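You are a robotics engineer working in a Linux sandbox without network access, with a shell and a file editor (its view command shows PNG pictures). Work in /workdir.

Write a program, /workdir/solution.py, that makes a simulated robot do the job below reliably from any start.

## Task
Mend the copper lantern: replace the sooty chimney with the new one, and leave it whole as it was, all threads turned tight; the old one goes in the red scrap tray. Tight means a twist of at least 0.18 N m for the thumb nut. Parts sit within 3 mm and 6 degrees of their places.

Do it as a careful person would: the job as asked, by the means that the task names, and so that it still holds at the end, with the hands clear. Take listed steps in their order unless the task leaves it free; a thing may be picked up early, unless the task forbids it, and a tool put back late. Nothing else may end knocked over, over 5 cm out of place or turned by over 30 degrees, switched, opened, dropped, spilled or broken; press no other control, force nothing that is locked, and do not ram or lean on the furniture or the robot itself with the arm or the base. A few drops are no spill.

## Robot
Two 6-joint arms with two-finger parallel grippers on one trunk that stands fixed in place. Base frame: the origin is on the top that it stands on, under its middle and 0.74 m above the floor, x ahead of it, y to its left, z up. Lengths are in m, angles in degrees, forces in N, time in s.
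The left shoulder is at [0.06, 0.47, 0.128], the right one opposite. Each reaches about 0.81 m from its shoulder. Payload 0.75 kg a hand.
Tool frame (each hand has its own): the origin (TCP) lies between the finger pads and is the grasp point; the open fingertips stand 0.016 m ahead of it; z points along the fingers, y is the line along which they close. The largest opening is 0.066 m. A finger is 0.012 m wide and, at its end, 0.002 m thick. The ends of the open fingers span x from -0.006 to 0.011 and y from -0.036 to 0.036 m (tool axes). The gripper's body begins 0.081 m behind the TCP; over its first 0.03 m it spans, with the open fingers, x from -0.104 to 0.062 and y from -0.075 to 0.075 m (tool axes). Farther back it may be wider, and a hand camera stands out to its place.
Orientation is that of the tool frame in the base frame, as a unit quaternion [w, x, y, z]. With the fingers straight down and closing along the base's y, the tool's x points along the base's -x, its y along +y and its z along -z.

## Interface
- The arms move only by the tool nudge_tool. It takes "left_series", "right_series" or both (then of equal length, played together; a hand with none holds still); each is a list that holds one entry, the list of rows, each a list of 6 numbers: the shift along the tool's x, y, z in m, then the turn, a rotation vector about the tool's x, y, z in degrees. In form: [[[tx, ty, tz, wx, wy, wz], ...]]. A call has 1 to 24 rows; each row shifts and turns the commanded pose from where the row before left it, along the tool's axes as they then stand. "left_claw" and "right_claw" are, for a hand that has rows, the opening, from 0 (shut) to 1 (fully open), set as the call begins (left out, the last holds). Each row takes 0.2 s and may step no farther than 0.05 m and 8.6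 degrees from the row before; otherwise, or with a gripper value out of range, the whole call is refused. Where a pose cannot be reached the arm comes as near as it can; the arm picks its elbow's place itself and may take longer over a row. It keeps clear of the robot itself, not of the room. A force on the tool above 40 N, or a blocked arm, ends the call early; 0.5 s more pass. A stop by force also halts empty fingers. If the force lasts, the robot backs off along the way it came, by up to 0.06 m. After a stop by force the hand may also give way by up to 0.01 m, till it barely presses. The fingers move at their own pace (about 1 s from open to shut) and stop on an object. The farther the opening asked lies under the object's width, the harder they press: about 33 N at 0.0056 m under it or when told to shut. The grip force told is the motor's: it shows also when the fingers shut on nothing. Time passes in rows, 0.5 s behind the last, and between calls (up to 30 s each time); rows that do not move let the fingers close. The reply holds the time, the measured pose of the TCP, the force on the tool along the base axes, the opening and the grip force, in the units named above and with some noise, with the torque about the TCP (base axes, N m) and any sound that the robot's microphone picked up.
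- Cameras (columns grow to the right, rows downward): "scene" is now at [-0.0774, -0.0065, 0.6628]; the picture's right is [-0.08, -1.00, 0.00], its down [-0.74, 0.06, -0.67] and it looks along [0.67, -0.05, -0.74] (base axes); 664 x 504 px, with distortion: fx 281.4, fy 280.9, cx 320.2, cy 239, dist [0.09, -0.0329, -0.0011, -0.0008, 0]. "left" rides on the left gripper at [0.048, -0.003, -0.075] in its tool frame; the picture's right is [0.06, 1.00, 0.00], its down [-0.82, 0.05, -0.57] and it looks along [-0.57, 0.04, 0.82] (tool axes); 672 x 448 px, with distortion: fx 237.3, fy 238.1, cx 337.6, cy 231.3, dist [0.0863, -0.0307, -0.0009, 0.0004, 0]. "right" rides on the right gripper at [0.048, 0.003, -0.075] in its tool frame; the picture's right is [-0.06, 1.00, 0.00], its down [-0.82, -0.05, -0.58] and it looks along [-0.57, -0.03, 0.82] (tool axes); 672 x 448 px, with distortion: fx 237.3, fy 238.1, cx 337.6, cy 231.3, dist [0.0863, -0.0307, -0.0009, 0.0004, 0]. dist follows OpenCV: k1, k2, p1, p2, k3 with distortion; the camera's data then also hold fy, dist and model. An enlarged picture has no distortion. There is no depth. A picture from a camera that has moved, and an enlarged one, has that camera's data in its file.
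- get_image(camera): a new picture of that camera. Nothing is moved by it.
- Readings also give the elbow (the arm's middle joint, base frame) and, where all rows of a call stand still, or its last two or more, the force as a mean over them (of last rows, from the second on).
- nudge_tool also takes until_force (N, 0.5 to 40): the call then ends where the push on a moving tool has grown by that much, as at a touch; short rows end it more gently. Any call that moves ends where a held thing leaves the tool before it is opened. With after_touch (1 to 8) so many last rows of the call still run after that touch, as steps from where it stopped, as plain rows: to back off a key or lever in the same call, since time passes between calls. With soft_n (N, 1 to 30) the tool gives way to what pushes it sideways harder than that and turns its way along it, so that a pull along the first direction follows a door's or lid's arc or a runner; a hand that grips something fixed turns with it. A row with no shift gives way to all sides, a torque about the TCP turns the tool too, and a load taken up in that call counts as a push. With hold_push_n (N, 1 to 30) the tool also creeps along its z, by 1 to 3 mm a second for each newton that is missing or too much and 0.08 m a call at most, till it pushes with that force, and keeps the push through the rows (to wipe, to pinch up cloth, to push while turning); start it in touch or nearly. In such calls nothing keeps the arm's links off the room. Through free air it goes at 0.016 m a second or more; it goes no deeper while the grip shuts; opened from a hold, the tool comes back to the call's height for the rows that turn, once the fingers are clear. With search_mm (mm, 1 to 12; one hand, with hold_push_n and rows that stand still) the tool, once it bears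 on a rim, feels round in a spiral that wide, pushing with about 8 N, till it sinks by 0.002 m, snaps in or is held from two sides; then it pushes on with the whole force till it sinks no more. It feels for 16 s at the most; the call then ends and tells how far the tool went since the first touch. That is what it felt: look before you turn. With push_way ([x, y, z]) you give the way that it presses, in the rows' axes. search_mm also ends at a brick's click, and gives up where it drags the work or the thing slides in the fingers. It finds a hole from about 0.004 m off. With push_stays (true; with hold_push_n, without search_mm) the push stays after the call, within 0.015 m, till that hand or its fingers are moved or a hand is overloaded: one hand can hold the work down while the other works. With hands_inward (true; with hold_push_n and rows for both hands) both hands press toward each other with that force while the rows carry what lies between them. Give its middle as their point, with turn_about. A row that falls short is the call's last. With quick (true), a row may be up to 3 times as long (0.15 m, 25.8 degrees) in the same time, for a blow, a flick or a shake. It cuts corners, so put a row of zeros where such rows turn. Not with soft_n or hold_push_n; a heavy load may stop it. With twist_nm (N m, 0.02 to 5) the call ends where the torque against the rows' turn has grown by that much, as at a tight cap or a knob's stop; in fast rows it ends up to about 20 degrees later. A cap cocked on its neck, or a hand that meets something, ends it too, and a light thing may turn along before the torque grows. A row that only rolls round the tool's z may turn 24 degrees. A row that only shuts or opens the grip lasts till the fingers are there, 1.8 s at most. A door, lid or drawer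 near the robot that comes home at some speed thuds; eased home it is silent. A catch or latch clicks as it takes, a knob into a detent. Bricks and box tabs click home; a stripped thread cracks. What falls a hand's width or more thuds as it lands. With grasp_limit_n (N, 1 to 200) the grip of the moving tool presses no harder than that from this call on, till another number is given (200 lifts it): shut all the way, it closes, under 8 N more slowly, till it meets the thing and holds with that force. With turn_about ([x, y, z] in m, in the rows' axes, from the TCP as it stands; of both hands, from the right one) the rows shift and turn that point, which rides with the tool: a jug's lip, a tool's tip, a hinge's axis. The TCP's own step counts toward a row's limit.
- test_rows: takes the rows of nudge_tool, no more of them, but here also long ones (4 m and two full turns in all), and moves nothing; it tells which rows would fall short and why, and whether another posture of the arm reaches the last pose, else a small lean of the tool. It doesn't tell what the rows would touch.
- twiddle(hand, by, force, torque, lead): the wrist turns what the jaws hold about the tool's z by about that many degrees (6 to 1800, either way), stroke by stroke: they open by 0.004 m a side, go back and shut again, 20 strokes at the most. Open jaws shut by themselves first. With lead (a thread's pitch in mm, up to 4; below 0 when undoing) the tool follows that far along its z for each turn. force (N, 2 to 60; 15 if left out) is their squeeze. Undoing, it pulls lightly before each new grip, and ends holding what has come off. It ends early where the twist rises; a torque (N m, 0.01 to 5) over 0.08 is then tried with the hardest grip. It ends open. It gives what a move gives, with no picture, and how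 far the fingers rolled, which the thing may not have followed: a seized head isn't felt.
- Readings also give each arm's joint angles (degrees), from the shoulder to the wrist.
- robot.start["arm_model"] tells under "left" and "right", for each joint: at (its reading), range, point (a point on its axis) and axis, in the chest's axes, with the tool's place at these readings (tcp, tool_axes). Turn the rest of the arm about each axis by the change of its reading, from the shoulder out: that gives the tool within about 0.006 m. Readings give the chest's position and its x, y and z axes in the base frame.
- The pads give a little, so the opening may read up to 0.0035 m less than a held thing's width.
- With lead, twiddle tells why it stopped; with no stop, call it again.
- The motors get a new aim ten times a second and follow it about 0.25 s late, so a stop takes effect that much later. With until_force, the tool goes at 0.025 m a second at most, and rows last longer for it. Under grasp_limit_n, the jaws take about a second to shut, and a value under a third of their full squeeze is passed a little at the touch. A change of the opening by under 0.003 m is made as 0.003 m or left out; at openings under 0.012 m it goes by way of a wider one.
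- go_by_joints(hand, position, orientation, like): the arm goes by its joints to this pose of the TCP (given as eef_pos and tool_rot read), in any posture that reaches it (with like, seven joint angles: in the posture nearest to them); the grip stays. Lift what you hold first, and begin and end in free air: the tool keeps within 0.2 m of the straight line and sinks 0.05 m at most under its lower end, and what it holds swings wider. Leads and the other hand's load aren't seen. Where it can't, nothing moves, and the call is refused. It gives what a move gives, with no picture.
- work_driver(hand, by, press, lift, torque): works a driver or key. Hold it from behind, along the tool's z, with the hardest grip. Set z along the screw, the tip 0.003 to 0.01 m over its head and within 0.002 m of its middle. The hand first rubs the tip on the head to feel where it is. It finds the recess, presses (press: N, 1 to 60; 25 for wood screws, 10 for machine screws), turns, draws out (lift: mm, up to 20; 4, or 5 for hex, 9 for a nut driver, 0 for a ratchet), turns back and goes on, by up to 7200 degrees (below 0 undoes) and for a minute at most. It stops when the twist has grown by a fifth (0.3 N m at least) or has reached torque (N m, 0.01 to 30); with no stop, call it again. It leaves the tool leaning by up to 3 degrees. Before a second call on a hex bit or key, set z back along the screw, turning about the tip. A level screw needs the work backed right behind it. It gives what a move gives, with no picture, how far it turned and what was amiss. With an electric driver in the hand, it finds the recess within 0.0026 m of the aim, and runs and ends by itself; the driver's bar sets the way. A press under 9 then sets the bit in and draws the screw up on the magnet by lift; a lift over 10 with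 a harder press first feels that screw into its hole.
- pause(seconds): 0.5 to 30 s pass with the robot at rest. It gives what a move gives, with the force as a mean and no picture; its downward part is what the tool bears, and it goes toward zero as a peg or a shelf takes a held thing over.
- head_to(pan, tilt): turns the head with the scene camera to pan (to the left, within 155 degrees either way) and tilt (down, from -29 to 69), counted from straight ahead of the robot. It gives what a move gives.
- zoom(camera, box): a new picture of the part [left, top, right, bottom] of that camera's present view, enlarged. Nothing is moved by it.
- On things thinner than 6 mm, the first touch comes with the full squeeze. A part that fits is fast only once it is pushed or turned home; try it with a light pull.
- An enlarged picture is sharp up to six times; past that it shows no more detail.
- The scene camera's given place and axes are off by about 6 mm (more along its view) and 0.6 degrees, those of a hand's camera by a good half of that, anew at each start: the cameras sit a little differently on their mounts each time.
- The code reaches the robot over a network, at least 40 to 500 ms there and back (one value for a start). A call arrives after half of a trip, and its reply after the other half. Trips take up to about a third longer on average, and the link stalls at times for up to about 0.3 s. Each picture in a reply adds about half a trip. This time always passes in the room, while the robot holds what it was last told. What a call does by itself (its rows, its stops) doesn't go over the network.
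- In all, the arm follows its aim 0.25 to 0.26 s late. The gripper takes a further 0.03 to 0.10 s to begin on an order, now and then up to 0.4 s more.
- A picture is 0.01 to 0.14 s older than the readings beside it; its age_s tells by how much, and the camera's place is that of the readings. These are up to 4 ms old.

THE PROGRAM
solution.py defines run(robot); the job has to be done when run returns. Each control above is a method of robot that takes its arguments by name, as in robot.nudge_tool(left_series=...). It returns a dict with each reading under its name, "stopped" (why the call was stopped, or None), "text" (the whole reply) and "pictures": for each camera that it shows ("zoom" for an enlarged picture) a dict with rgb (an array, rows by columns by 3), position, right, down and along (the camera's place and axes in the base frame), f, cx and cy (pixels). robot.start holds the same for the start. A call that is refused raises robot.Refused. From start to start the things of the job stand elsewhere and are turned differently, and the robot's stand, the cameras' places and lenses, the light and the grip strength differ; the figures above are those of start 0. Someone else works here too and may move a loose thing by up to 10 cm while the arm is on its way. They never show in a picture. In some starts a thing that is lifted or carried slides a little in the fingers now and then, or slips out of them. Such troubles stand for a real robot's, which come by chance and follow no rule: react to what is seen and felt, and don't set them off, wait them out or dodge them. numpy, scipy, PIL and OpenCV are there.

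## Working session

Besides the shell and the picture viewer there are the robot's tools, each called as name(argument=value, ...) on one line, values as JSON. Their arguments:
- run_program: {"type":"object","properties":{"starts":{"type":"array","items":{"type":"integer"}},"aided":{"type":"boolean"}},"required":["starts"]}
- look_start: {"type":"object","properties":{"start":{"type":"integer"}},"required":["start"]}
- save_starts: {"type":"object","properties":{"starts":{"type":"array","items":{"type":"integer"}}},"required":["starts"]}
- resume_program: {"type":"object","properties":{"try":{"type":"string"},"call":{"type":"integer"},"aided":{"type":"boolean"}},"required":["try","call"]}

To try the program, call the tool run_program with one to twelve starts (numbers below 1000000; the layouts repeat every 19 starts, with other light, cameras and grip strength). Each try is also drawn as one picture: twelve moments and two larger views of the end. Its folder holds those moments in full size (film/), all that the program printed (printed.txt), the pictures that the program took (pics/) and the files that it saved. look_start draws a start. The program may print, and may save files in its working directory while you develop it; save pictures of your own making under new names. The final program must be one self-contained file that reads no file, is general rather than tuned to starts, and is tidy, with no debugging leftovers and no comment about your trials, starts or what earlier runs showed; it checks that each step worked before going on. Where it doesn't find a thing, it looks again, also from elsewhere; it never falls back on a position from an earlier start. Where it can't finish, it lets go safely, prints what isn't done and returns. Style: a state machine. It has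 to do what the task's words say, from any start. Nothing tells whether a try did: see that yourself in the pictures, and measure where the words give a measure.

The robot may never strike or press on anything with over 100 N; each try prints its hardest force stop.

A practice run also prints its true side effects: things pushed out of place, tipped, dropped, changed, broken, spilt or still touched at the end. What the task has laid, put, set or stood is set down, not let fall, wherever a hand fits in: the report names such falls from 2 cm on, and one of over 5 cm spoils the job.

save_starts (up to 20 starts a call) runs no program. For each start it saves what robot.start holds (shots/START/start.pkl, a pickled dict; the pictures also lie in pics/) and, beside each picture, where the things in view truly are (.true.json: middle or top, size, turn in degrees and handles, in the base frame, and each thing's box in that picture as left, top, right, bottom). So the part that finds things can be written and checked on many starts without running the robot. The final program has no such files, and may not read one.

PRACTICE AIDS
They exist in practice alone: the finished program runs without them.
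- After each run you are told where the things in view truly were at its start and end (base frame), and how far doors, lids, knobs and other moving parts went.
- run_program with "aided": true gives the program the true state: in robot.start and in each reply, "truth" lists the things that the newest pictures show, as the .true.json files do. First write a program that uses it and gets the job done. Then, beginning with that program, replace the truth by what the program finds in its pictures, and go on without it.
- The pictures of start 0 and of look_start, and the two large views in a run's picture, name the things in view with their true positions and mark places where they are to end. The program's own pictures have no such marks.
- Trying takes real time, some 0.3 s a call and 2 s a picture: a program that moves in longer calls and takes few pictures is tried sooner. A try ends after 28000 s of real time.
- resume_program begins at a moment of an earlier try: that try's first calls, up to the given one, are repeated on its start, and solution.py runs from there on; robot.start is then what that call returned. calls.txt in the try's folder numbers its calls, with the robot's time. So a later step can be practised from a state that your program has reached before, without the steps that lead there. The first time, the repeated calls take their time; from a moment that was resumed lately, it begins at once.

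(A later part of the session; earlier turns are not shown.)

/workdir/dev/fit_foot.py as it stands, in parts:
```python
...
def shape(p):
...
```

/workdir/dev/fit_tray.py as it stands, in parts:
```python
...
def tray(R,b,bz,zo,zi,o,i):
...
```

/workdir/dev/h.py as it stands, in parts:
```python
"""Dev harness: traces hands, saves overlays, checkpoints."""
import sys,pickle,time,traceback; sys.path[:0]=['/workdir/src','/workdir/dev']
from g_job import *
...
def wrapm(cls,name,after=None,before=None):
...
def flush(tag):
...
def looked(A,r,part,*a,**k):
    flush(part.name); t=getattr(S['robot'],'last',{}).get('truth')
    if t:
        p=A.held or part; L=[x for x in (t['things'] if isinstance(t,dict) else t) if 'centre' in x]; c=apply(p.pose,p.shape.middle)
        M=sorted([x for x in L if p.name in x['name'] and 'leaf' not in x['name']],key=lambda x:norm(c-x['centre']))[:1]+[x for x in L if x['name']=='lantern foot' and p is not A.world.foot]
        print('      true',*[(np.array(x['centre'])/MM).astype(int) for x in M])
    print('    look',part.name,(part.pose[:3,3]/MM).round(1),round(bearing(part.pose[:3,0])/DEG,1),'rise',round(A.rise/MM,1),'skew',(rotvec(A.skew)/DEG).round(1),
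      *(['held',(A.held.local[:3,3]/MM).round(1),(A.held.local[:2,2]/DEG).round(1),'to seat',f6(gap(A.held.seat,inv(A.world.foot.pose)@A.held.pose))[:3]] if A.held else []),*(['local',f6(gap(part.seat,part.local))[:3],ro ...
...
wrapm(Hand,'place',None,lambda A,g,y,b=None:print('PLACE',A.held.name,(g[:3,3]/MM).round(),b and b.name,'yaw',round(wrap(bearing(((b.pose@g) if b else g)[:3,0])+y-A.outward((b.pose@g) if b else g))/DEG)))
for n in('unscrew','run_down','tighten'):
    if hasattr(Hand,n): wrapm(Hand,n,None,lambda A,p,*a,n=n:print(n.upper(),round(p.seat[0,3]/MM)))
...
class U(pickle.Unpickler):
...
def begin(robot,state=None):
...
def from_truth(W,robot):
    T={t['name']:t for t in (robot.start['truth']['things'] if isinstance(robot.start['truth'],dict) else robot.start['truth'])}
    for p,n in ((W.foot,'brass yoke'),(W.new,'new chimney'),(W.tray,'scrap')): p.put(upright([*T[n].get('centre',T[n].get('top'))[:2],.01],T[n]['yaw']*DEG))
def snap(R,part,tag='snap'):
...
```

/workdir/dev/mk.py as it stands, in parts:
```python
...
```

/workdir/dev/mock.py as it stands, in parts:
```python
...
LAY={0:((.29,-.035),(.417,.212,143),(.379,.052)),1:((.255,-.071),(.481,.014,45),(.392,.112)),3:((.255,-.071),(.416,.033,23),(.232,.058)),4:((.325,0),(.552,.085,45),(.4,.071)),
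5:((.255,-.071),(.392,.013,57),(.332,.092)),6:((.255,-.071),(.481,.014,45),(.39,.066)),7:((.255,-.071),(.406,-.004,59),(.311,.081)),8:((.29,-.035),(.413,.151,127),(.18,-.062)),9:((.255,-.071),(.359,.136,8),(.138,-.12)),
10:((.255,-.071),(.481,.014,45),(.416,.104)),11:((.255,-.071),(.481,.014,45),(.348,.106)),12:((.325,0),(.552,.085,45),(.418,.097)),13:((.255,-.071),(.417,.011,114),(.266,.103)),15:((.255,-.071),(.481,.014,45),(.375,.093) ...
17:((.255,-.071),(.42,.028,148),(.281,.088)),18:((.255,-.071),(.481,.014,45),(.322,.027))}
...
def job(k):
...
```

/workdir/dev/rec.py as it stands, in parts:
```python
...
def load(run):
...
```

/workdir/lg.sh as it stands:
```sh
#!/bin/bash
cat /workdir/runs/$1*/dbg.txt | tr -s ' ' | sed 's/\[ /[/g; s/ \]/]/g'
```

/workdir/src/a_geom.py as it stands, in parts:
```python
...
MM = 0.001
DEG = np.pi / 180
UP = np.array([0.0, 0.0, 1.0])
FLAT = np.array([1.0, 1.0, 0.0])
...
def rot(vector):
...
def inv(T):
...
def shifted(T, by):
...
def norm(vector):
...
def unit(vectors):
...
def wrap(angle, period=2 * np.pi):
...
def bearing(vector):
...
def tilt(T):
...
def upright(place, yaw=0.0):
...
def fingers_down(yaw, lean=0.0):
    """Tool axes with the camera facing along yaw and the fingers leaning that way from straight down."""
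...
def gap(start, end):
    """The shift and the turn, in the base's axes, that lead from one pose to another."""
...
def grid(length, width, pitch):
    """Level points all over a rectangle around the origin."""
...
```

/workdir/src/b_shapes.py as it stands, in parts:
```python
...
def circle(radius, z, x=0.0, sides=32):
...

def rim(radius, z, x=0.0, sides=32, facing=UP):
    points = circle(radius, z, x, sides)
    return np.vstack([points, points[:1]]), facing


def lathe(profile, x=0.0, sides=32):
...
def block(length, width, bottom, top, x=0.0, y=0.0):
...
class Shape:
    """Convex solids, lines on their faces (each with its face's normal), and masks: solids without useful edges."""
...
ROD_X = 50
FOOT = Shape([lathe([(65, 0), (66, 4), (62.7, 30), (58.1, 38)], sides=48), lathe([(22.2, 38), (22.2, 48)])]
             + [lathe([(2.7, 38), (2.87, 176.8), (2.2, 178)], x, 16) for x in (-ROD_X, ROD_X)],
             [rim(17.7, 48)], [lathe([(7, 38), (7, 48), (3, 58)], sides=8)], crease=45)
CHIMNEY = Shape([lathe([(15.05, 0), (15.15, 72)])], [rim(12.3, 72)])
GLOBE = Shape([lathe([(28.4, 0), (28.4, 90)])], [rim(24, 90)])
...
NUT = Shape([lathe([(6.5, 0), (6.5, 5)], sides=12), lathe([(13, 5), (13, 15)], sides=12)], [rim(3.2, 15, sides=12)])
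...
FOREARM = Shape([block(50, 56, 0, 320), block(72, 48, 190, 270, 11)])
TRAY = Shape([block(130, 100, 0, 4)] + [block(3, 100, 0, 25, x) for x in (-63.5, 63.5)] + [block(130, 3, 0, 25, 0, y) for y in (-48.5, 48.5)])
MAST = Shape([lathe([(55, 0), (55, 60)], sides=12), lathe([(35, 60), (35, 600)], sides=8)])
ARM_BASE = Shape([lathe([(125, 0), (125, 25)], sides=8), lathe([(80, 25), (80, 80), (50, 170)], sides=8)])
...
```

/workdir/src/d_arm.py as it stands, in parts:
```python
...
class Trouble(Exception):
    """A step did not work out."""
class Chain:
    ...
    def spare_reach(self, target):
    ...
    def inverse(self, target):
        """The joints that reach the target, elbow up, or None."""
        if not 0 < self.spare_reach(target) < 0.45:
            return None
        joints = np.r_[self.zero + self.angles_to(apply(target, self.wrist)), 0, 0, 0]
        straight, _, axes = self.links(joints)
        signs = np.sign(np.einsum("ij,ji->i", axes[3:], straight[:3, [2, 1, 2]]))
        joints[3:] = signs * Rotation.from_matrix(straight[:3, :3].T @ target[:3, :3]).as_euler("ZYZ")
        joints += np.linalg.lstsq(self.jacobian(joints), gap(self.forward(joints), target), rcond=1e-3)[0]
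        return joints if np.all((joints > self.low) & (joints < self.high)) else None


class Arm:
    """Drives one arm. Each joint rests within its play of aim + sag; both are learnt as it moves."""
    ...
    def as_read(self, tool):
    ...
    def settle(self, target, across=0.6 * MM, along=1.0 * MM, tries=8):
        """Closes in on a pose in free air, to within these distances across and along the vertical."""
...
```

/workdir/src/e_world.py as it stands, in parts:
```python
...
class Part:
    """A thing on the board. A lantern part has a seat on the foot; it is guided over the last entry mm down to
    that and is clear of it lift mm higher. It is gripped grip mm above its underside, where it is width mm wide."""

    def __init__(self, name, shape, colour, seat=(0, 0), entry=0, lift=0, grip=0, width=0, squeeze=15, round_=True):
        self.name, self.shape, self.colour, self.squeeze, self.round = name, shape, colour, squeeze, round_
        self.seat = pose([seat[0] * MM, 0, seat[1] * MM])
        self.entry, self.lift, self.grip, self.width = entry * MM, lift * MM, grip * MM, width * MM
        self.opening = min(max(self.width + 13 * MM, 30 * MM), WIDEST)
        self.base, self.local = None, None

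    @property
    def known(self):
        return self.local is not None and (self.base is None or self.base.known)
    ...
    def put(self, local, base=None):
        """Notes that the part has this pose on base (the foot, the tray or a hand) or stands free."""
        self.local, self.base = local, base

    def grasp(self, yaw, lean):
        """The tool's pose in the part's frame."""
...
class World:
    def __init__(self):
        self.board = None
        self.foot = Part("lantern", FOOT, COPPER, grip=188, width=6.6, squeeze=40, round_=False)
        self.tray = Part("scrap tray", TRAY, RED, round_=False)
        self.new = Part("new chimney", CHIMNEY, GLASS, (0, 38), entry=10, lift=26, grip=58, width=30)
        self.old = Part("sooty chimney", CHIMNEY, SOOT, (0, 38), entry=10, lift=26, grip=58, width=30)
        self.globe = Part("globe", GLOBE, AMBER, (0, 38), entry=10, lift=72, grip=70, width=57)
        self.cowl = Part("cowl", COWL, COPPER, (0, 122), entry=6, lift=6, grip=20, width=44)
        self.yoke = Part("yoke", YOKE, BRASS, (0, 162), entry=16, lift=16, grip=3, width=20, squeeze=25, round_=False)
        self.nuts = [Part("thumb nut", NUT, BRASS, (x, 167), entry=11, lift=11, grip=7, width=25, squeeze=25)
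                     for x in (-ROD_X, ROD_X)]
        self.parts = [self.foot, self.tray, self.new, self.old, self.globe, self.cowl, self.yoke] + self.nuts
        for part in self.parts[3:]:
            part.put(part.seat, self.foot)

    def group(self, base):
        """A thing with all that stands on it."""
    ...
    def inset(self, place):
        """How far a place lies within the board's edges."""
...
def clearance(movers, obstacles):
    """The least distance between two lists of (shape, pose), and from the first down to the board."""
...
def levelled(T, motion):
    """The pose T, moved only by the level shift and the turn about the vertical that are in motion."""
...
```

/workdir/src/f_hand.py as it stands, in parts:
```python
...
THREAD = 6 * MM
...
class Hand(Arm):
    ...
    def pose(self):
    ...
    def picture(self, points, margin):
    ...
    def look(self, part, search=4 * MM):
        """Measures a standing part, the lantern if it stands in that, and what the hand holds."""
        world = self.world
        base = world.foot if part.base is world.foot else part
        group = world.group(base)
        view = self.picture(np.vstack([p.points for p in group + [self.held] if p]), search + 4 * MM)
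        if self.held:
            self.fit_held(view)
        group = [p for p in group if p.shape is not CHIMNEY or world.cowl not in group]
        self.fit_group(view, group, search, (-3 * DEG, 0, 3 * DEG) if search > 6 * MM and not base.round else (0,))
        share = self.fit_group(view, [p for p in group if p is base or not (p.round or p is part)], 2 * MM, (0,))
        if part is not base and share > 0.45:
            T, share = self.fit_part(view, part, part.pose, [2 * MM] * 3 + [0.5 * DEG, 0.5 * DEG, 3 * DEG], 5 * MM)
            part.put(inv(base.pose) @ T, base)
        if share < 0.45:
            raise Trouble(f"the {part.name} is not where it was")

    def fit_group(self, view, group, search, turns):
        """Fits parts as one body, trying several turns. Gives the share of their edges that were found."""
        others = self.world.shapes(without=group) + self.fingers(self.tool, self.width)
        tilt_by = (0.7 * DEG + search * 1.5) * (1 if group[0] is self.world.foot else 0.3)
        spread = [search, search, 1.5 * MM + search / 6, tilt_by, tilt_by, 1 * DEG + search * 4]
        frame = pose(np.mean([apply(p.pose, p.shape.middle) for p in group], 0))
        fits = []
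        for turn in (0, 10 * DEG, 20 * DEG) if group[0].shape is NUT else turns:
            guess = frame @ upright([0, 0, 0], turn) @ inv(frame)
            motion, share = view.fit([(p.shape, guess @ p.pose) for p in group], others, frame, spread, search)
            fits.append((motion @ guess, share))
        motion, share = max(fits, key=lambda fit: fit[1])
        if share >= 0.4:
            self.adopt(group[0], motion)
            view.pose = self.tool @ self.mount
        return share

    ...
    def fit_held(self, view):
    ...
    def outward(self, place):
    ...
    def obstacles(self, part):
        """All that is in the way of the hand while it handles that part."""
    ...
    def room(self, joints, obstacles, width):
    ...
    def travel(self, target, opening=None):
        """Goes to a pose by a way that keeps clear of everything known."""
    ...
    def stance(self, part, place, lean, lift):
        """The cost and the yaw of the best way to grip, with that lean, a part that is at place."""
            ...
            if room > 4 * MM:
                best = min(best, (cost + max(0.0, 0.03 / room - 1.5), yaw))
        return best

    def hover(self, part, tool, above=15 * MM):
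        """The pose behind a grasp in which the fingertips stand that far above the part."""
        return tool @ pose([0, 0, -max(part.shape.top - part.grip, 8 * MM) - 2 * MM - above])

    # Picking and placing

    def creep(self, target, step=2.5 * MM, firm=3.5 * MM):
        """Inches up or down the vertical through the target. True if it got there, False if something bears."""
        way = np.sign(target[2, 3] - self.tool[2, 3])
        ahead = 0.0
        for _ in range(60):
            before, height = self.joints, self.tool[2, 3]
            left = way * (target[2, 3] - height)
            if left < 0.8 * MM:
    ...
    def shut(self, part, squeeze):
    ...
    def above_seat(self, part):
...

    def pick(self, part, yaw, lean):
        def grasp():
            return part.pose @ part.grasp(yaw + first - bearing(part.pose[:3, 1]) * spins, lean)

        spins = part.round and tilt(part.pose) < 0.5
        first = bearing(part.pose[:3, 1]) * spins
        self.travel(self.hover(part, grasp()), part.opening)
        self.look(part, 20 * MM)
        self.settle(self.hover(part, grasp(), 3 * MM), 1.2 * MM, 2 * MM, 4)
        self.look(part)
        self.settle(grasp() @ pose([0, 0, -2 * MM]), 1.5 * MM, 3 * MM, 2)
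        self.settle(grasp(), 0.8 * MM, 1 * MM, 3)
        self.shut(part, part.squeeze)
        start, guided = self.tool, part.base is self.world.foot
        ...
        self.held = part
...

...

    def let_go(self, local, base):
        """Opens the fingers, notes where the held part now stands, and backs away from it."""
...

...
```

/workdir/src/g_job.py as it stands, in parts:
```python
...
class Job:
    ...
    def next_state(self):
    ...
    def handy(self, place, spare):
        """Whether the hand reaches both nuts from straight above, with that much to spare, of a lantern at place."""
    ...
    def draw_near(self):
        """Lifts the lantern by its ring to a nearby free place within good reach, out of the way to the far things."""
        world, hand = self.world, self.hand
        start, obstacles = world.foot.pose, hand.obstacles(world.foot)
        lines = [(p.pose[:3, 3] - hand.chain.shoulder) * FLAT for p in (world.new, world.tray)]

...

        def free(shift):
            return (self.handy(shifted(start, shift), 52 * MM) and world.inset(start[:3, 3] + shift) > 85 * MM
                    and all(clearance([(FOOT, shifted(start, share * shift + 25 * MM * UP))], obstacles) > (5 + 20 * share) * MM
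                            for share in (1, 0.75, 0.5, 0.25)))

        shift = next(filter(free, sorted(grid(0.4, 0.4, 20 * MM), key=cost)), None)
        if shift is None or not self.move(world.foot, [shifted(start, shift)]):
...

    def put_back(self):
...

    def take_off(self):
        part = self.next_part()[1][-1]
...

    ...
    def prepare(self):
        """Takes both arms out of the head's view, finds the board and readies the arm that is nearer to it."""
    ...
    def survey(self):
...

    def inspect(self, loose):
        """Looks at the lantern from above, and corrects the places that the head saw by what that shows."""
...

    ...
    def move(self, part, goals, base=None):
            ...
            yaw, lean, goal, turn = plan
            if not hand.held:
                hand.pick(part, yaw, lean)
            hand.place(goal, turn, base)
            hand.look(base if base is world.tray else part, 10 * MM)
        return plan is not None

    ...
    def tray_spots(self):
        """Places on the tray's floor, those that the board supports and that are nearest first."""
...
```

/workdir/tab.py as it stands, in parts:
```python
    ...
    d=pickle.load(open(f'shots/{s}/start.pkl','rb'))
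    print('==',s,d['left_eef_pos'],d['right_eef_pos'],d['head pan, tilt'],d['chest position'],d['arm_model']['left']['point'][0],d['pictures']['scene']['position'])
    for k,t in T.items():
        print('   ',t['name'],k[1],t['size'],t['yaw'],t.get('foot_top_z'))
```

```bash
cd /workdir; cp -r src src_022; python - <<'E'
import re
def sub(f,a,b):
    s=open(f).read(); assert s.count(a)==1,(f,a,s.count(a)); open(f,'w').write(s.replace(a,b))
f='src/b_shapes.py'
sub(f,'lathe([(15.05, 0), (15.15, 72)])], [rim(12.3, 72)]','lathe([(15.85, 0), (15.85, 72)])], [rim(12.7, 72)]')
sub(f,'''TRAY = Shape([block(130, 100, 0, 4)] + [block(3, 100, 0, 25, x) for x in (-63.5, 63.5)] + [block(130, 3, 0, 25, 0, y) for y in (-48.5, 48.5)])
''','''TRAY_WALL = [oblong(130 - 2 * inset, 100 - 2 * inset, 10.5 - inset, z) for inset, z in ((0, 3), (0, 24), (2.6, 24.5), (2.6, 3))]
TRAY = Shape([np.vstack([oblong(125, 95, 8, 0), TRAY_WALL[0]])], [(np.vstack([ring, ring[:1]]), UP) for ring in TRAY_WALL[1:3]],
             [np.vstack([ring[[k - 1, k]] for ring in TRAY_WALL]) for k in range(16)], crease=120)
''')
sub(f,'''def rim(radius, z, x=0.0, sides=32, facing=UP):
    points = circle(radius, z, x, sides)
    return np.vstack([points, points[:1]]), facing
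''','''def oblong(length, width, radius, z):
    corners = circle(radius / np.cos(np.pi / 16), z, sides=16) @ rot(UP * np.pi / 16)
    return corners + np.sign(corners) * [length / 2 - radius, width / 2 - radius, 0]


def rim(radius, z, x=0.0, sides=32):
    points = circle(radius, z, x, sides)
    return np.vstack([points, points[:1]]), UP
''')
f='src/e_world.py'
sub(f,'''that and is clear of it lift mm higher. It is gripped grip mm above its underside, where it is width mm wide."""
''','''that and is clear of it lift mm higher. It is gripped grip mm above its underside, where it is width mm wide."""

    doubted = False
''')
sub(f,'''        self.local, self.base = local, base

    def grasp''','''        self.local, self.base, self.doubted = local, base, False

    def grasp''')
sub(f,'grip=188, width=6.6, squeeze=40','grip=165, width=20, squeeze=60')
f='src/f_hand.py'
sub(f,'''        tilt_by = (0.7 * DEG + search * 1.5) * (1 if group[0] is self.world.foot else 0.3)
        spread = [search, search, 1.5 * MM + search / 6, tilt_by, tilt_by, 1 * DEG + search * 4]
''','''        tilt_by = (0.7 * DEG + search * 1.5) * (1 if group[0] is self.world.foot else 0.3)
        spread = [search, search, 1.5 * MM + search / 6, tilt_by, tilt_by, 1 * DEG + search * 4]
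        if group[0] is self.world.tray:
            spread[2:5] = 0, 0, 0
''')
sub(f,'''        if share < 0.45:
            raise Trouble(f"the {part.name} is not where it was")
''','''        if share < 0.45:
            part.doubted = True
            raise Trouble(f"the {part.name} is not where it was")
''')
sub(f,'''        return tool @ pose([0, 0, -max(part.shape.top - part.grip, 8 * MM) - 2 * MM - above])''',
'''        top = max(p.shape.top + (p.local[2, 3] if p is not part else 0) for p in self.world.group(part))
        return tool @ pose([0, 0, -max(top - part.grip, 8 * MM) - 2 * MM - above])''')
s=open(f).read()
a=s.index('    def pick(self'); b=s.index('    def let_go')
s=s[:a]+'''    def seize(self, part, yaw, lean):
        """Closes in on a part by sight and grips it."""
        def grasp():
            return part.pose @ part.grasp(yaw + first - bearing(part.pose[:3, 1]) * spins, lean)

        spins = part.round and tilt(part.pose) < 0.5
        first = bearing(part.pose[:3, 1]) * spins
        self.travel(self.hover(part, grasp()), part.opening)
        self.look(part, 20 * MM)
        self.settle(self.hover(part, grasp(), 3 * MM), 1.2 * MM, 2 * MM, 4)
        self.look(part)
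        self.settle(grasp() @ pose([0, 0, -2 * MM]), 1.5 * MM, 3 * MM, 2)
        self.settle(grasp(), 0.8 * MM, 1 * MM, 3)
        self.shut(part, part.squeeze)

    def slide(self, part, yaw, lean, goal):
        """Slides a thing that is too heavy to lift over the board to goal."""
        self.seize(part, yaw, lean)
        sag, play = self.sag.copy(), self.play.copy()
        start, target = self.tool, goal @ inv(part.pose) @ self.tool
        for _ in range(3):
            if norm(gap(self.tool, target)[:2]) > 7 * MM:
                self.glide(target, 5 * MM)
        self.sag, self.play, self.held = sag, play, part
        self.let_go(levelled(part.pose, self.tool @ inv(start)), None)

    def pick(self, part, yaw, lean):
        self.seize(part, yaw, lean)
        start, guided = self.tool, part.base is self.world.foot
        height = self.above_seat(part) if guided else part.lift
        part.put(inv(start) @ part.pose, self)
        self.held = part
        if guided:
            self.creep(shifted(start, max(part.entry - height + 3 * MM, 3 * MM) * UP), 3.5 * MM, 7 * MM)
            self.look(self.world.foot, 6 * MM)
            if self.above_seat(part) < (height + part.entry) / 2 + 1 * MM:
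                self.creep(start)
                self.let_go(shifted(part.seat, height * UP), self.world.foot)
                raise Trouble(f"the {part.name} does not come off")
        self.settle(shifted(start, max(part.lift - height + 10 * MM, 10 * MM) * UP), 3 * MM, 2.5 * MM, 4)

    def place(self, goal, yaw, base=None):
        """Sets the held part down at goal, a pose on base, with the hand turned by yaw in the goal's frame."""
        part, foot = self.held, self.world.foot

        def tool(height):
            grasp = inv(part.local)
            spin = yaw - bearing(np.cross(grasp[:3, 1], UP))
            spin -= 0 if part.round else wrap(spin, np.pi)
            return shifted((base.pose if base else np.eye(4)) @ goal @ upright([0, 0, 0], spin) @ grasp, height * UP)

        self.travel(tool((part.lift if base else 0) + (30 if base and part.shape is NUT else 14) * MM))
        if base is foot:
            self.look(self.world.yoke if part.shape is NUT else foot, 15 * MM)
            self.insert(tool)
            self.let_go(upright((inv(foot.pose) @ part.pose)[:3, 3] * FLAT + goal[2, 3] * UP + THREAD * (part.shape is NUT) * UP), foot)
            return
        if base:
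            self.look(base, 25 * MM)
            self.settle(tool(part.lift + 8 * MM), 2 * MM, 4 * MM, 3)
            self.glide(tool(12 * MM))
        else:
            self.fit_held(self.picture(part.points, 10 * MM))
        if self.creep(tool(-14 * MM)) or self.tool[2, 3] > tool(10 * MM)[2, 3]:
            raise Trouble(f"the {part.name} does not touch down where it should")
        stands = (inv(base.pose) if base else np.eye(4)) @ part.pose
        self.let_go(upright([*stands[:2, 3], goal[2, 3]], bearing(stands[:3, 0])), base)

    def insert(self, tool):
        """Lowers the held part into its seat, feeling around if it meets the rim; tool(height) is the pose for that."""
        part, foot = self.held, self.world.foot
        rest = THREAD if part.shape is NUT else 0.0
        if part.lift > part.entry:
            self.settle(tool(part.lift + 5 * MM), 1.2 * MM, 3 * MM, 4)
            self.settle(tool(part.entry + 10 * MM), 2 * MM, 4 * MM, 2)
        for attempt in range(12):
            aside = rot(UP * 2.4 * attempt)[:, 0] * 0.8 * MM * np.sqrt(max(attempt - 1, 0))
            self.settle(shifted(tool(part.entry + 5 * MM), aside), 0.8 * MM, 1.5 * MM, 4)
            self.look(foot)
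            self.settle(shifted(tool(part.entry + 2.5 * MM), aside), 0.35 * MM, 1 * MM, 5)
            self.creep(shifted(tool(part.entry - 2 * MM), aside), 1.5 * MM)
            self.creep(shifted(tool(rest - 4 * MM), aside))
            self.look(foot)
            if self.above_seat(part) < rest + 2.5 * MM:
                return
            self.creep(shifted(self.tool, 3 * MM * UP), 3.5 * MM, 7 * MM)
        raise Trouble(f"the {part.name} does not go into its place")

'''+s[b:]
open(f,'w').write(s)
f='src/g_job.py'
sub(f,'Lifts the lantern by its ring to','Slides the lantern by its yoke to')
sub(f,'share * shift + 25 * MM * UP','share * shift + 20 * MM * UP')
sub(f,'''            if not hand.held:
                hand.pick(part, yaw, lean)
            hand.place(goal, turn, base)
''','''            if part is world.foot:
                hand.slide(part, yaw, lean, goal)
            else:
                if not hand.held:
                    hand.pick(part, yaw, lean)
                hand.place(goal, turn, base)
''')
E
cat > solution.py <<'E'
import sys; sys.path[:0]=['/workdir/dev']
from h import *
def run(robot):
    t=robot.start['time']
    name='022_start13/354' if t>100 else min(('022_start0/15','022_start4/15'),key=lambda n:norm(U(open(f'/workdir/runs/{n}.st','rb')).load().hand.read[:3,3]-robot.start['right_eef_pos']))
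    robot,J=begin(robot,name)
    try:
        if t>100: J.run(J.next_state())
        else:
            g=Hand.glide
            def glide(A,target,speed=.012,**o):
                if speed==5*MM and norm(gap(A.tool,target)[:2])>.03:
                    g(A,shifted(A.tool,gap(A.tool,target)[:3]/2),speed); A.picture(J.world.foot.points,.02)
                    t=robot.last['truth']; print('MID',[(x['centre'],x['yaw'],x['tilt'],x['foot_top_z']) for x in (t['things'] if isinstance(t,dict) else t) if x['name'] in('lantern foot','brass yoke')])
                g(A,target,speed,**o)
            Hand.glide=glide
            J.draw_near(); J.put_back()
    except Exception: flush('end'); print(traceback.format_exc()[-1500:])
E
python dev/mk.py 8 2>&1 | tail -30
```

```text
UNSCREW -50
PICK thumb nut [ 295. -170.  183.] yaw -7 lean 0
PLACE thumb nut [ 185. -227.   10.] None yaw 0
PICK yoke [ 330. -135.  172.] yaw -6 lean 0
PLACE yoke [273.   3.  10.] None yaw 0
PICK cowl [ 330. -135.  132.] yaw 4 lean 0
PLACE cowl [ 269. -290.   10.] None yaw 0
PICK globe [ 330. -135.   48.] yaw 4 lean 0
PLACE globe [  49. -176.   10.] None yaw 0
PICK sooty chimney [ 330. -135.   48.] yaw 24 lean 0
PLACE sooty chimney [ 112. -239.   10.] None yaw 20
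PICK sooty chimney [ 112. -239.   10.] yaw 70 lean 45
PLACE sooty chimney [-32.  18.   4.] scrap tray yaw -2
PICK new chimney [180. -62.  10.] yaw -4 lean 0
PLACE new chimney [ 0.  0. 38.] lantern yaw 24
PICK globe [  49. -176.   10.] yaw 0 lean 0
PLACE globe [ 0.  0. 38.] lantern yaw 4
PICK cowl [ 269. -290.   10.] yaw 0 lean 0
PLACE cowl [  0.   0. 122.] lantern yaw 4
PICK yoke [273.   3.  10.] yaw 0 lean 0
PLACE yoke [  0.   0. 162.] lantern yaw -6
PICK thumb nut [ 185. -227.   10.] yaw 0 lean 0
PLACE thumb nut [-50.   0. 167.] lantern yaw 3
RUN_DOWN -50
PICK thumb nut [ 144. -144.   10.] yaw 0 lean 0
PLACE thumb nut [ 50.   0. 167.] lantern yaw 5
RUN_DOWN 50
TIGHTEN -50
TIGHTEN 50
8 calls 598 moves 13 leans ['45'] cpu 70 
```

```bash
cd /workdir; cat > /tmp/p.py <<'E'
import sys; sys.path[:0]=['/workdir/dev']
from mock import *
for k in (0,8,4,12):
    f,t,n=LAY[k]; J=job(k); W=J.world; H=J.hand; F=upright([*f,.01],45*DEG); W.board=F@pose([0,-.04,0])
    W.tray.put(upright([*t[:2],.01],t[2]*DEG)); W.new.put(upright([*n,.01]))
    for p in W.parts[3:]: p.put(None)
    H.other.joints=H.other.chain.inverse(pose(H.other.chain.shoulder*FLAT+[.22,0,.36],fingers_down(0)))
    out=unit((F[:3,3]-H.chain.shoulder)*FLAT); side=np.cross(UP,out)
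    for tang in (0.03,0,-.03,-.06):
        d=next(d for d in np.arange(0,.2,.005) if J.handy(shifted(F,-d*out+tang*side),.052)); W.foot.put(shifted(F,-d*out+tang*side))
        def best(p,Gs,lift): return min((round(H.stance(p,G,l*DEG,lift)[0]+3*l*DEG,1),l) for l in range(0,66,5) for G in Gs)
        print(k,tang,round(d,3),W.foot.pose[:2,3].round(3)*1000,'clear',round(clearance([(FOOT,shifted(W.foot.pose,.02*UP))],H.obstacles(W.foot))/MM),'tray',best(W.old,[W.tray.pose@g for g in J.tray_spots()],.026),'new',best(W.new,[W.new.pose],0))
E
python /tmp/p.py | sed 's/np.float64//g'
```

```text
0 0.03 0.06 [235. -74.] clear 26 tray ((8.2), 65) new (2.0, 20)
0 0 0.06 [262. -88.] clear 26 tray ((9.5), 65) new (2.0, 20)
0 -0.03 0.065 [ 286. -106.] clear 26 tray ((5.5), 60) new (2.0, 20)
0 -0.06 0.07 [ 310. -125.] clear 26 tray (5.0, 60) new (2.0, 20)
8 0.03 0.06 [235. -74.] clear -18 tray (3.2, 45) new ((2.5), 20)
8 0 0.06 [262. -88.] clear 4 tray (3.4, 40) new (0.3, 0)
8 -0.03 0.065 [ 286. -106.] clear 26 tray (3.4, 40) new (0.3, 0)
8 -0.06 0.07 [ 310. -125.] clear 26 tray ((3.2), 45) new (0.3, 0)
4 0.03 0.11 [245. -81.] clear 26 tray (3.6, 50) new (2.3, 30)
4 0 0.11 [271. -96.] clear 26 tray (3.6, 50) new (2.3, 30)
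4 -0.03 0.11 [ 297. -111.] clear 26 tray (3.6, 50) new (2.3, 30)
4 -0.06 0.115 [ 321. -130.] clear 26 tray (3.8, 55) new (2.3, 30)
12 0.03 0.11 [245. -81.] clear 26 tray (3.6, 50) new (2.9, 35)
12 0 0.11 [271. -96.] clear 26 tray (3.6, 50) new (2.9, 35)
12 -0.03 0.11 [ 297. -111.] clear 26 tray (3.6, 50) new (2.9, 35)
12 -0.06 0.115 [ 321. -130.] clear 26 tray (3.8, 55) new (2.8, 40)
```

```bash
cd /workdir; cat > dev/ed.py <<'E'
def sub(f,a,b):
    f='/workdir/'+f; s=open(f).read(); assert s.count(a)==1,(f,a,s.count(a)); open(f,'w').write(s.replace(a,b))
def cut(f,a,b,new):
    f='/workdir/'+f; s=open(f).read(); i=s.index(a); j=s.index(b,i) if b else len(s); open(f,'w').write(s[:i]+new+s[j:])
E
python - <<'E'
import sys; sys.path[:0]=['/workdir/dev']
from ed import *
cut('src/g_job.py','        lines = [(p.pose','        def free','''        out = unit((start[:3, 3] - hand.chain.shoulder) * FLAT)
        far = unit(max(((p.pose[:3, 3] - hand.chain.shoulder) * FLAT for p in (world.new, world.tray)), key=norm))

        def cost(shift):
            off_line = abs(np.cross(far, start[:3, 3] + shift - hand.chain.shoulder)[2])
            return norm(shift) + norm(np.cross(out, shift)) + 2 * max(0.0, 25 * MM - off_line)

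''')
sub('src/g_job.py','grid(0.4, 0.4, 20 * MM)','grid(0.4, 0.4, 10 * MM)')
sub('dev/h.py',"for n in('unscrew'","wrapm(Hand,'slide',None,lambda A,p,y,l,g:print('SLIDE',(p.pose[:3,3]/MM).round(),'to',(g[:3,3]/MM).round(),'lean',round(l/DEG)))\nfor n in('unscrew'")
from mock import *
import io,contextlib
for k in (0,8,4,12):
    J=job(k); b=io.StringIO()
    with contextlib.redirect_stdout(b): J.prepare(); J.survey(); J.draw_near(); J.put_back()
    print(k,*[l for l in b.getvalue().split('\n') if 'SLIDE' in l])
E
```

```text
0 SLIDE [290. -35.  10.] to [ 280. -105.   10.] lean 0 SLIDE [ 280. -105.   10.] to [290. -35.  10.] lean 0
8 SLIDE [290. -35.  10.] to [ 290. -105.   10.] lean 0 SLIDE [ 290. -105.   10.] to [290. -35.  10.] lean 0
4 SLIDE [325.   0.  10.] to [265. -90.  10.] lean 20 SLIDE [265. -90.  10.] to [325.   0.  10.] lean 20
12 SLIDE [325.   0.  10.] to [265. -90.  10.] lean 20 SLIDE [265. -90.  10.] to [325.   0.  10.] lean 20
```

resume_program(try="022_start0", call=15, aided=true)

```text
start 0: the program crashed; ended at 20 s after 0 calls; force stops 0; side effects: none; picture: runs/023_start0/film.png
truly, at the start (base frame, m): new chimney middle [0.379, 0.052, 0.046], turned -1.0 degrees; ribbed amber globe middle [0.29, -0.035, 0.093], turned 45.0 degrees; copper cowl middle [0.29, -0.035, 0.152], turned 45.0 degrees; brass yoke middle [0.29, -0.035, 0.189], turned 45.0 degrees; thumb nut middle [0.255, -0.071, 0.184], turned 45.0 degrees; thumb nut middle [0.325, 0.0, 0.184], turned 45.0 degrees; sooty chimney middle [0.29, -0.035, 0.084], turned 45.0 degrees; scrap top [0.417, 0.212, 0.014], turned 143.0 degrees; lantern foot middle [0.29, -0.035, 0.1], turned 45.0 degrees; red scrap tray middle [0.417, 0.212, 0.023], turned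 143.0 degrees; grey work board middle [0.318, -0.064, 0.005], turned 45.0 degrees; lantern leaflet middle [0.328, 0.397, 0.133], turned 43.0 degrees
truly, at the end (base frame, m): new chimney middle [0.379, 0.052, 0.046], turned -1.0 degrees; ribbed amber globe middle [0.29, -0.035, 0.093], turned 45.0 degrees; copper cowl middle [0.29, -0.035, 0.152], turned 45.0 degrees; brass yoke middle [0.29, -0.035, 0.189], turned 45.0 degrees; thumb nut middle [0.255, -0.071, 0.184], turned 45.0 degrees; thumb nut middle [0.325, 0.0, 0.184], turned 45.0 degrees; sooty chimney middle [0.29, -0.035, 0.084], turned 45.0 degrees; scrap top [0.417, 0.212, 0.014], turned 143.0 degrees; lantern foot middle [0.29, -0.035, 0.1], turned 45.0 degrees; grey work board middle [0.318, -0.064, 0.005], turned 45.0 degrees; lantern leaflet middle [0.328, 0.397, 0.133], turned 43.0 degrees; red scrap tray middle [0.417, 0.212, 0.023], turned 143.0 degrees
Traceback (most recent call last):
  File "solution.py", line 5, in run
    name='022_start13/354' if t>100 else min(('022_start0/15','022_start4/15'),key=lambda n:norm(U(open(f'/workdir/runs/{n}.st','rb')).load().hand.read[:3,3]-robot.start['right_eef_pos']))
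                                         ~~~^^^^^^^^^^^^^^^^^^^^^^^^^^^^^^^^^^^^^^^^^^^^^^^^^^^^^^^^^^^^^^^^^^^^^^^^^^^^^^^^^^^^^^^^^^^^^^^^^^^^^^^^^^^^^^^^^^^^^^^^^^^^^^^^^^^^^^^^^^^^^^^^
  File "solution.py", line 5, in <lambda>
    name='022_start13/354' if t>100 else min(('022_start0/15','022_start4/15'),key=lambda n:norm(U(open(f'/workdir/runs/{n}.st','rb')).load().hand.read[:3,3]-robot.start['right_eef_pos']))
                                                                                                   ~~~~^^^^^^^^^^^^^^^^^^^^^^^^^^^^^^
FileNotFoundError: [Errno 2] No such file or directory: '/workdir/runs/022_start4/15.st'
```

resume_program(try="022_start4", call=15, aided=true)

```text
start 4: the program crashed; ended at 22 s after 0 calls; force stops 0; side effects: none; picture: runs/024_start4/film.png
truly, at the start (base frame, m): new chimney middle [0.4, 0.071, 0.046], turned 49.0 degrees; ribbed amber globe middle [0.325, 0.0, 0.093], turned 45.0 degrees; copper cowl middle [0.325, 0.0, 0.152], turned 45.0 degrees; brass yoke middle [0.325, 0.0, 0.189], turned 45.0 degrees; thumb nut middle [0.29, -0.035, 0.184], turned 45.0 degrees; thumb nut middle [0.361, 0.035, 0.184], turned 45.0 degrees; sooty chimney middle [0.325, 0.0, 0.084], turned 45.0 degrees; scrap top [0.552, 0.085, 0.014], turned 45.0 degrees; lantern foot middle [0.325, 0.0, 0.1], turned 45.0 degrees; grey work board middle [0.354, -0.028, 0.005], turned 45.0 degrees; red scrap tray middle [0.552, 0.085, 0.023], turned 45.0 degrees
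truly, at the end (base frame, m): new chimney middle [0.4, 0.071, 0.046], turned 49.0 degrees; ribbed amber globe middle [0.325, 0.0, 0.093], turned 45.0 degrees; copper cowl middle [0.325, 0.0, 0.152], turned 45.0 degrees; brass yoke middle [0.325, 0.0, 0.189], turned 45.0 degrees; thumb nut middle [0.29, -0.035, 0.184], turned 45.0 degrees; thumb nut middle [0.361, 0.035, 0.184], turned 45.0 degrees; sooty chimney middle [0.325, 0.0, 0.084], turned 45.0 degrees; scrap top [0.552, 0.085, 0.014], turned 45.0 degrees; lantern leaflet middle [0.292, 0.581, 0.133], turned 113.0 degrees; lantern foot middle [0.325, 0.0, 0.1], turned 45.0 degrees; grey work board middle [0.354, -0.028, 0.005], turned 45.0 degrees; red scrap tray middle [0.552, 0.085, 0.023], turned 45.0 degrees
Traceback (most recent call last):
  File "solution.py", line 5, in run
    name='022_start13/354' if t>100 else min(('022_start0/15','022_start4/15'),key=lambda n:norm(U(open(f'/workdir/runs/{n}.st','rb')).load().hand.read[:3,3]-robot.start['right_eef_pos']))
                                         ~~~^^^^^^^^^^^^^^^^^^^^^^^^^^^^^^^^^^^^^^^^^^^^^^^^^^^^^^^^^^^^^^^^^^^^^^^^^^^^^^^^^^^^^^^^^^^^^^^^^^^^^^^^^^^^^^^^^^^^^^^^^^^^^^^^^^^^^^^^^^^^^^^^
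  File "solution.py", line 5, in <lambda>
    name='022_start13/354' if t>100 else min(('022_start0/15','022_start4/15'),key=lambda n:norm(U(open(f'/workdir/runs/{n}.st','rb')).load().hand.read[:3,3]-robot.start['right_eef_pos']))
                                                                                                   ~~~~^^^^^^^^^^^^^^^^^^^^^^^^^^^^^^
FileNotFoundError: [Errno 2] No such file or directory: '/workdir/runs/022_start4/15.st'
```

```bash
cd /workdir; ls runs/022_start4/*.st; cat dev/rec.py; cat >> dev/h.py <<'E'
def resume(robot):
    import glob
    t=robot.start['time']
    if t<1: robot,_=begin(robot); return robot,Job(robot)
    C=[]
    for f in sorted(glob.glob('/workdir/runs/*/*.st'),reverse=True):
        try: r=U(open(f,'rb')).load().hand.reply
        except Exception: continue
        C.append((max(abs(r['time']-t)-8,0)+300*norm(np.subtract(r['right_eef_pos'],robot.start['right_eef_pos'])),f[14:-3]))
    m,name=min(C,key=lambda c:round(c[0],2)); print('resumed',name,round(m,2))
    return begin(robot,name)
E
sed -i '/^    name=/d; s/robot,J=begin(robot,name)/robot,J=resume(robot)/' solution.py
```

```text
runs/022_start4/0.st
runs/022_start4/14.st
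runs/022_start4/6.st
import time, pickle, glob, os, numpy as np
class Rec:
    """Dev proxy: logs each call and reply (pictures by their order in pics/)."""
    def __init__(s,robot):
        s._r=robot; s.start=robot.start; s.Refused=robot.Refused; s._f=open('log.pkl','wb'); s.n=0; s.npic=0
        s._log('start',{},robot.start)
    def _log(s,name,kw,r):
        d=dict(r); d['pictures']={c:{k:v for k,v in p.items() if k!='rgb'} for c,p in r.get('pictures',{}).items()}
        pickle.dump((name,kw,d),s._f); s._f.flush()
    def __getattr__(s,name):
        def f(**kw):
            s.n+=1
            t=time.time(); r=getattr(s._r,name)(**kw); r['real']=time.time()-t; s._log(name,kw,r); s.last=r; return r
        return f
def load(run):
    from PIL import Image
    L=[]; f=open(run+'/log.pkl','rb')
    while True:
        try: L.append(pickle.load(f))
        except EOFError: break
    files=sorted((p for p in glob.glob(run+'/pics/*.png') if not os.path.basename(p).startswith('000')),key=lambda p:int(os.path.basename(p).split('_')[0]))
    pics=[]; last=L[0][2]
    for name,kw,d in L[1:]:
        if 'time' in d: last=d
        for c,p in d['pictures'].items():
            p=dict(p); p['cam']=kw['camera']; p['read']=last; p['truth']=d.get('truth'); pics.append(p)
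    files=files[len(files)-len(pics):]
    for p,fn in zip(pics,files): p['file']=fn; p['rgb']=np.array(Image.open(fn).convert('RGB'))
    return L,pics
```

resume_program(try="022_start4", call=14, aided=true)

```text
start 4: the program ran to its end; ended at 47 s after 19 calls; force stops 0; side effects: none; picture: runs/025_start4/film.png
truly, at the start (base frame, m): new chimney middle [0.4, 0.071, 0.046], turned 49.0 degrees; ribbed amber globe middle [0.325, 0.0, 0.093], turned 45.0 degrees; copper cowl middle [0.325, 0.0, 0.152], turned 45.0 degrees; brass yoke middle [0.325, 0.0, 0.189], turned 45.0 degrees; thumb nut middle [0.29, -0.035, 0.184], turned 45.0 degrees; thumb nut middle [0.361, 0.035, 0.184], turned 45.0 degrees; sooty chimney middle [0.325, 0.0, 0.084], turned 45.0 degrees; scrap top [0.552, 0.085, 0.014], turned 45.0 degrees; lantern foot middle [0.325, 0.0, 0.1], turned 45.0 degrees; grey work board middle [0.354, -0.028, 0.005], turned 45.0 degrees; red scrap tray middle [0.552, 0.085, 0.023], turned 45.0 degrees
truly, at the end (base frame, m): new chimney middle [0.4, 0.071, 0.046], turned 49.0 degrees; ribbed amber globe middle [0.32, 0.001, 0.093], turned 50.0 degrees; copper cowl middle [0.32, 0.001, 0.152], turned 50.0 degrees; brass yoke middle [0.32, 0.001, 0.189], turned 50.0 degrees; thumb nut middle [0.288, -0.037, 0.184], turned 50.0 degrees; thumb nut middle [0.353, 0.04, 0.184], turned 49.0 degrees; sooty chimney middle [0.32, 0.001, 0.084], turned 48.0 degrees; scrap top [0.552, 0.085, 0.014], turned 45.0 degrees; lantern foot middle [0.32, 0.001, 0.1], turned 50.0 degrees; grey work board middle [0.354, -0.028, 0.005], turned 45.0 degrees; lantern leaflet middle [0.292, 0.581, 0.133], turned 113.0 degrees;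 red scrap tray middle [0.552, 0.085, 0.023], turned 45.0 degrees
resumed 022_start4/14 0.07
```

```bash
cd /workdir; ./lg.sh 025 | grep -v "fit " | cut -c1-170 | tail -52
```

```text
===== draw_near 17.8 cpu 1
KEEP 14
SLIDE [326. 6. 10.] to [266. -94. 10.] lean 20
 #15 21.8 r travel/sweep 5 [290. -60.2 324.5] lag [-0.3 1.9 0.6 -0.3 0.4 0.1] F [1.6 1.3 -2.1] Tz -0.05 w 30.0
 #16 23.7 r travel/sweep 6 [317.7 -1. 249.7] lag [-0.5 0.4 0.1 0.5 0.2 -0.8] F [1.3 1. 3.3] Tz 0.03 w 30.0
 #17 25.0 r travel/sweep 3 [318.6 -1. 233.4] lag [-0.5 1.6 0.6 0.3 -0.3 -0.4] F [4.7 10. 3.4] Tz 0.05 w 30.0
 travel 1.1 s
 true [325 0 100]
 look lantern [323.2 6.8 10.] 44.3 rise -2.7 skew [-0.8 2.6 -0.]
 #19 27.3 r glide/glide 3 [317.9 2.9 227.3] lag [0.2 0.6 -0.2 0. 0.4 0.5] F [-0.1 1.5 2.9] Tz -0.08 w 30.0
 #20 28.4 r seize/settle 2 [317.2 3.4 223.1] lag [0.2 1.7 0.3 0.2 -0.1 0.2] F [3.2 9. 2.7] Tz -0.07 w 30.0
 #21 29.5 r seize/settle 2 [320.1 1.4 223.1] lag [0.2 1.8 0.7 -0.2 -0.1 -0.1] F [3.2 6.3 1.] Tz 0.07 w 30.0
 #22 30.5 r seize/settle 2 [318.3 2.2 223.6] lag [-0.5 1.9 0.8 0.1 -0.1 0.2] F [1.2 3.3 -0.7] Tz -0.06 w 30.0
 true [325 0 100]
 look lantern [322.8 6.7 10.] 44.3 rise -2.6 skew [-0.6 2.5 -0.]
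 #24 32.3 r glide/glide 3 [320.3 5.1 214.7] lag [0.3 0.5 0.2 0.1 0.1 -0.2] F [0.9 0.4 2.7] Tz 0.04 w 30.0
 #25 33.4 r seize/settle 2 [321.5 5. 211.6] lag [0.2 0.3 0.5 0.2 -0.1 -0.2] F [-0.3 1.8 3.] Tz -0.01 w 30.0
 #26 34.9 r shut/relax 4 [321.2 5.3 210.9] lag [-0.1 1.1 0.6 0.1 -0.1 0.] F [1. 4.9 1.9] Tz 0.0 w 5.5
 #27 38.4 r glide/glide 14 [291.4 -40.1 220.3] lag [-0. 1.4 -0.4 -0. -0.5 0.1] F [5.7 10.9 4.4] Tz 0.07 w 5.4
MID [([0.297, -0.042, 0.199], 45.0, 16, [0.166, 0.233]), ([0.31, -0.022, 0.113], 45.0, 16, [0.006, 0.22])]
 #29 42.3 r glide/glide 15 [262.1 -94.8 212.7] lag [0.1 1.2 -0.1 0.1 -0.5 -0.2] F [3.5 8.3 3.4] Tz 0.1 w 5.6
 #30 43.4 r let_go/relax 2 [261.5 -94.4 212.9] lag [-0. 1. 0.6 0.1 -0.1 0.] F [1.6 4.7 -2.7] Tz 0.07 w 5.6
 #31 44.5 r let_go/relax 2 [260.8 -94.8 212.8] lag [-0.1 1. 0.6 0.2 0.1 0.] F [0.8 1.2 -1.1] Tz 0.02 w 29.6
 #32 46.2 r glide/glide 5 [253.9 -102.7 239.1] lag [-0.4 1.6 0.7 -0.1 0.3 0.3] F [0.4 0.2 -3.4] Tz -0.06 w 29.6
 true [320 1 100]
 look lantern [264.1 -94.5 10.] 40.0 rise 0.1 skew [-0.7 2.6 -0.]
Traceback (most recent call last):
 File "solution.py", line 16, in run
 J.draw_near(); J.put_back()
 ~~~~~~~~~~~^^
 File "/workdir/dev/h.py", line 15, in g
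 try: r=f(self,*a,**k); return r
 ~^^^^^^^^^^^^^
 File "/workdir/src/g_job.py", line 93, in draw_near
 if shift is None or not self.move(world.foot, [shifted(start, shift)]):
 ~~~~~~~~~^^^^^^^^^^^^^^^^^^^^^^^^^^^^^^^^^^^^^
 File "/workdir/src/g_job.py", line 213, in move
 hand.look(base if base is world.tray else part, 10 * MM)
 ~~~~~~~~~^^^^^^^^^^^^^^^^^^^^^^^^^^^^^^^^^^^^^^^^^^^^^^^
 File "/workdir/dev/h.py", line 15, in g
 try: r=f(self,*a,**k); return r
 ~^^^^^^^^^^^^^
 File "/workdir/src/f_hand.py", line 61, in look
 raise Trouble(f"the {part.name} is not where it was")
d_arm.Trouble: the lantern is not where it was
```

```bash
cd /workdir; python - <<'E'
import sys; sys.path[:0]=['/workdir/dev']
from ed import *
sub('src/e_world.py','grip=165, width=20, squeeze=60','grip=60, width=5.4, squeeze=60')
sub('src/d_arm.py','self.spare_reach(target) < 0.45','self.spare_reach(target) < 0.48')
sub('src/d_arm.py','''.as_euler("ZYZ")
''','''.as_euler("ZYZ")
        if abs(joints[3]) > 130 * DEG:
            joints[3:] = wrap(joints[3:] * [1, -1, 1] + [np.pi, 0, np.pi])
''')
f='src/f_hand.py'
cut(f,'        top = max(p.shape.top','\n    # Picking','''        return tool @ pose([0, 0, -max(min(part.shape.top - part.grip, 1.7 * part.width), 8 * MM) - 2 * MM - above])
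''')
cut(f,'    def seize(','        start, guided =','''    def seize(self, part, grasp):
        """Closes in on a part by sight and grips it; grasp() is the pose for that."""
        self.travel(self.hover(part, grasp()), part.opening)
        self.look(part, 20 * MM)
        self.settle(self.hover(part, grasp(), 3 * MM), 1.2 * MM, 2 * MM, 4)
        self.look(part)
        self.settle(grasp() @ pose([0, 0, -2 * MM]), 1.5 * MM, 3 * MM, 2)
        self.settle(grasp(), 0.8 * MM, 1 * MM, 3)
        self.shut(part, part.squeeze)

    def at_rod(self, place):
        """The pose for gripping the nearer rod of a lantern at place, low down so that a pull does not tip it."""
        off = wrap(self.outward(place) - bearing(place[:3, 0]), np.pi)
        rod = upright(place[:3, 3], self.outward(place) - off) @ pose([-ROD_X * MM, 0, 0])
        return rod @ self.world.foot.grasp(np.clip(off, -35 * DEG, 35 * DEG), 75 * DEG)

    def slide(self, goal):
        """Slides the lantern, which is too heavy to lift, over the board to goal."""
        foot = self.world.foot
        self.seize(foot, lambda: self.at_rod(foot.pose))
        sag, play = self.sag.copy(), self.play.copy()
        start, target = self.tool, goal @ inv(foot.pose) @ self.tool
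        for _ in range(3):
            if norm(gap(self.tool, target)[:2]) > 7 * MM:
                self.glide(target, 5 * MM)
        self.sag, self.play, self.held = sag, play, foot
        self.let_go(levelled(foot.pose, self.tool @ inv(start)), None)
        self.look(foot, 20 * MM)

    def pick(self, part, yaw, lean):
        spins = part.round and tilt(part.pose) < 0.5
        first = bearing(part.pose[:3, 1])
        self.seize(part, lambda: part.pose @ part.grasp(yaw + (first - bearing(part.pose[:3, 1])) * spins, lean))
''')
f='src/g_job.py'
sub(f,'Slides the lantern by its yoke to','Slides the lantern to')
cut(f,'        def free(shift)','    def take_off','''        def room(place):
            joints = hand.chain.inverse(hand.as_read(hand.at_rod(place) @ pose([0, 0, -15 * MM])))
            body = [] if joints is None else hand.body(joints, world.foot.opening)
            return clearance(body + [(FOOT, shifted(place, 20 * MM * UP))], obstacles) if body else 0.0

        def free(shift):
            return (self.handy(shifted(start, shift), 48 * MM) and world.inset(start[:3, 3] + shift) > 85 * MM
                    and all(room(shifted(start, share * shift)) > (4 + 14 * share) * MM for share in (1, 0.75, 0.5, 0.25)))

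        shift = next(filter(free, sorted(grid(0.4, 0.4, 10 * MM), key=cost)), None)
        if shift is None:
            raise Trouble("the lantern cannot be brought within reach")
        hand.slide(shifted(start, shift))
        self.inspect()

    def put_back(self):
        self.hand.slide(self.home)
        self.inspect()

''')
sub(f,'def inspect(self, loose)','def inspect(self, loose=())')
cut(f,'            if part is world.foot:','            hand.look(base if','''            if not hand.held:
                hand.pick(part, yaw, lean)
            hand.place(goal, turn, base)
''')
sub('dev/h.py',"lambda A,p,y,l,g:print('SLIDE',(p.pose[:3,3]/MM).round(),'to',(g[:3,3]/MM).round(),'lean',round(l/DEG))","lambda A,g:print('SLIDE',(A.world.foot.pose[:3,3]/MM).round(),'to',(g[:3,3]/MM).round())")
sub('dev/h.py',"    return begin(robot,name)","""    robot,J=begin(robot,name)
    for p,q in zip(J.world.parts,World().parts): vars(p).update({k:v for k,v in vars(q).items() if k not in('base','local')})
    return robot,J""")
from mock import *
import io,contextlib
for k in (0,8,4):
    J=job(k); b=io.StringIO()
    sw=Arm.sweep
    def s2(A,j,*a,**k): print('SLIDE-sweep',(j/DEG).round()); sw(A,j,*a,**k)
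    Arm.sweep=s2
    with contextlib.redirect_stdout(b): J.prepare(); J.survey(); J.draw_near(); J.put_back()
    Arm.sweep=sw
    print(k,*[l for l in b.getvalue().split('\n') if 'SLIDE' in l and (k==4 or 'sweep' not in l)],sep='\n')
E
```

```text
0
SLIDE [290. -35.  10.] to [280. -95.  10.]
SLIDE [280. -95.  10.] to [290. -35.  10.]
8
SLIDE [290. -35.  10.] to [ 290. -105.   10.]
SLIDE [ 290. -105.   10.] to [290. -35.  10.]
4
SLIDE-sweep [ -0. -21.  85.  -0. 116.  -0.]
SLIDE-sweep [ -0. -21.  85.  -0. 116.  -0.]
SLIDE-sweep [ -0. -21.  85.  -0. 116.  -0.]
SLIDE-sweep [ 61.  24.  53.  -0. 103.  -0.]
SLIDE [325.   0.  10.] to [275. -90.  10.]
SLIDE-sweep [ 61.  -1.  72.  -0. 109.  -0.]
SLIDE-sweep [ 64. -13. 163.   5. -46.  -3.]
SLIDE-sweep [ 63.  15. 138.   4. -49.  -2.]
SLIDE-sweep [ 87. -20. 156.  44. -39. -29.]
SLIDE-sweep [60. 16. 65. -0. 99. -0.]
SLIDE [275. -90.  10.] to [325.   0.  10.]
SLIDE-sweep [ 87. -20. 156.  44. -39. -30.]
SLIDE-sweep [ 65.   5. 159.   5. -59.  -1.]
SLIDE-sweep [ 64.   0. 148.   5. -43.  -3.]
SLIDE-sweep [61. -4. 89. -0. 95. -0.]
SLIDE-sweep [ 61.  24.  53.  -0. 103.  -0.]
```

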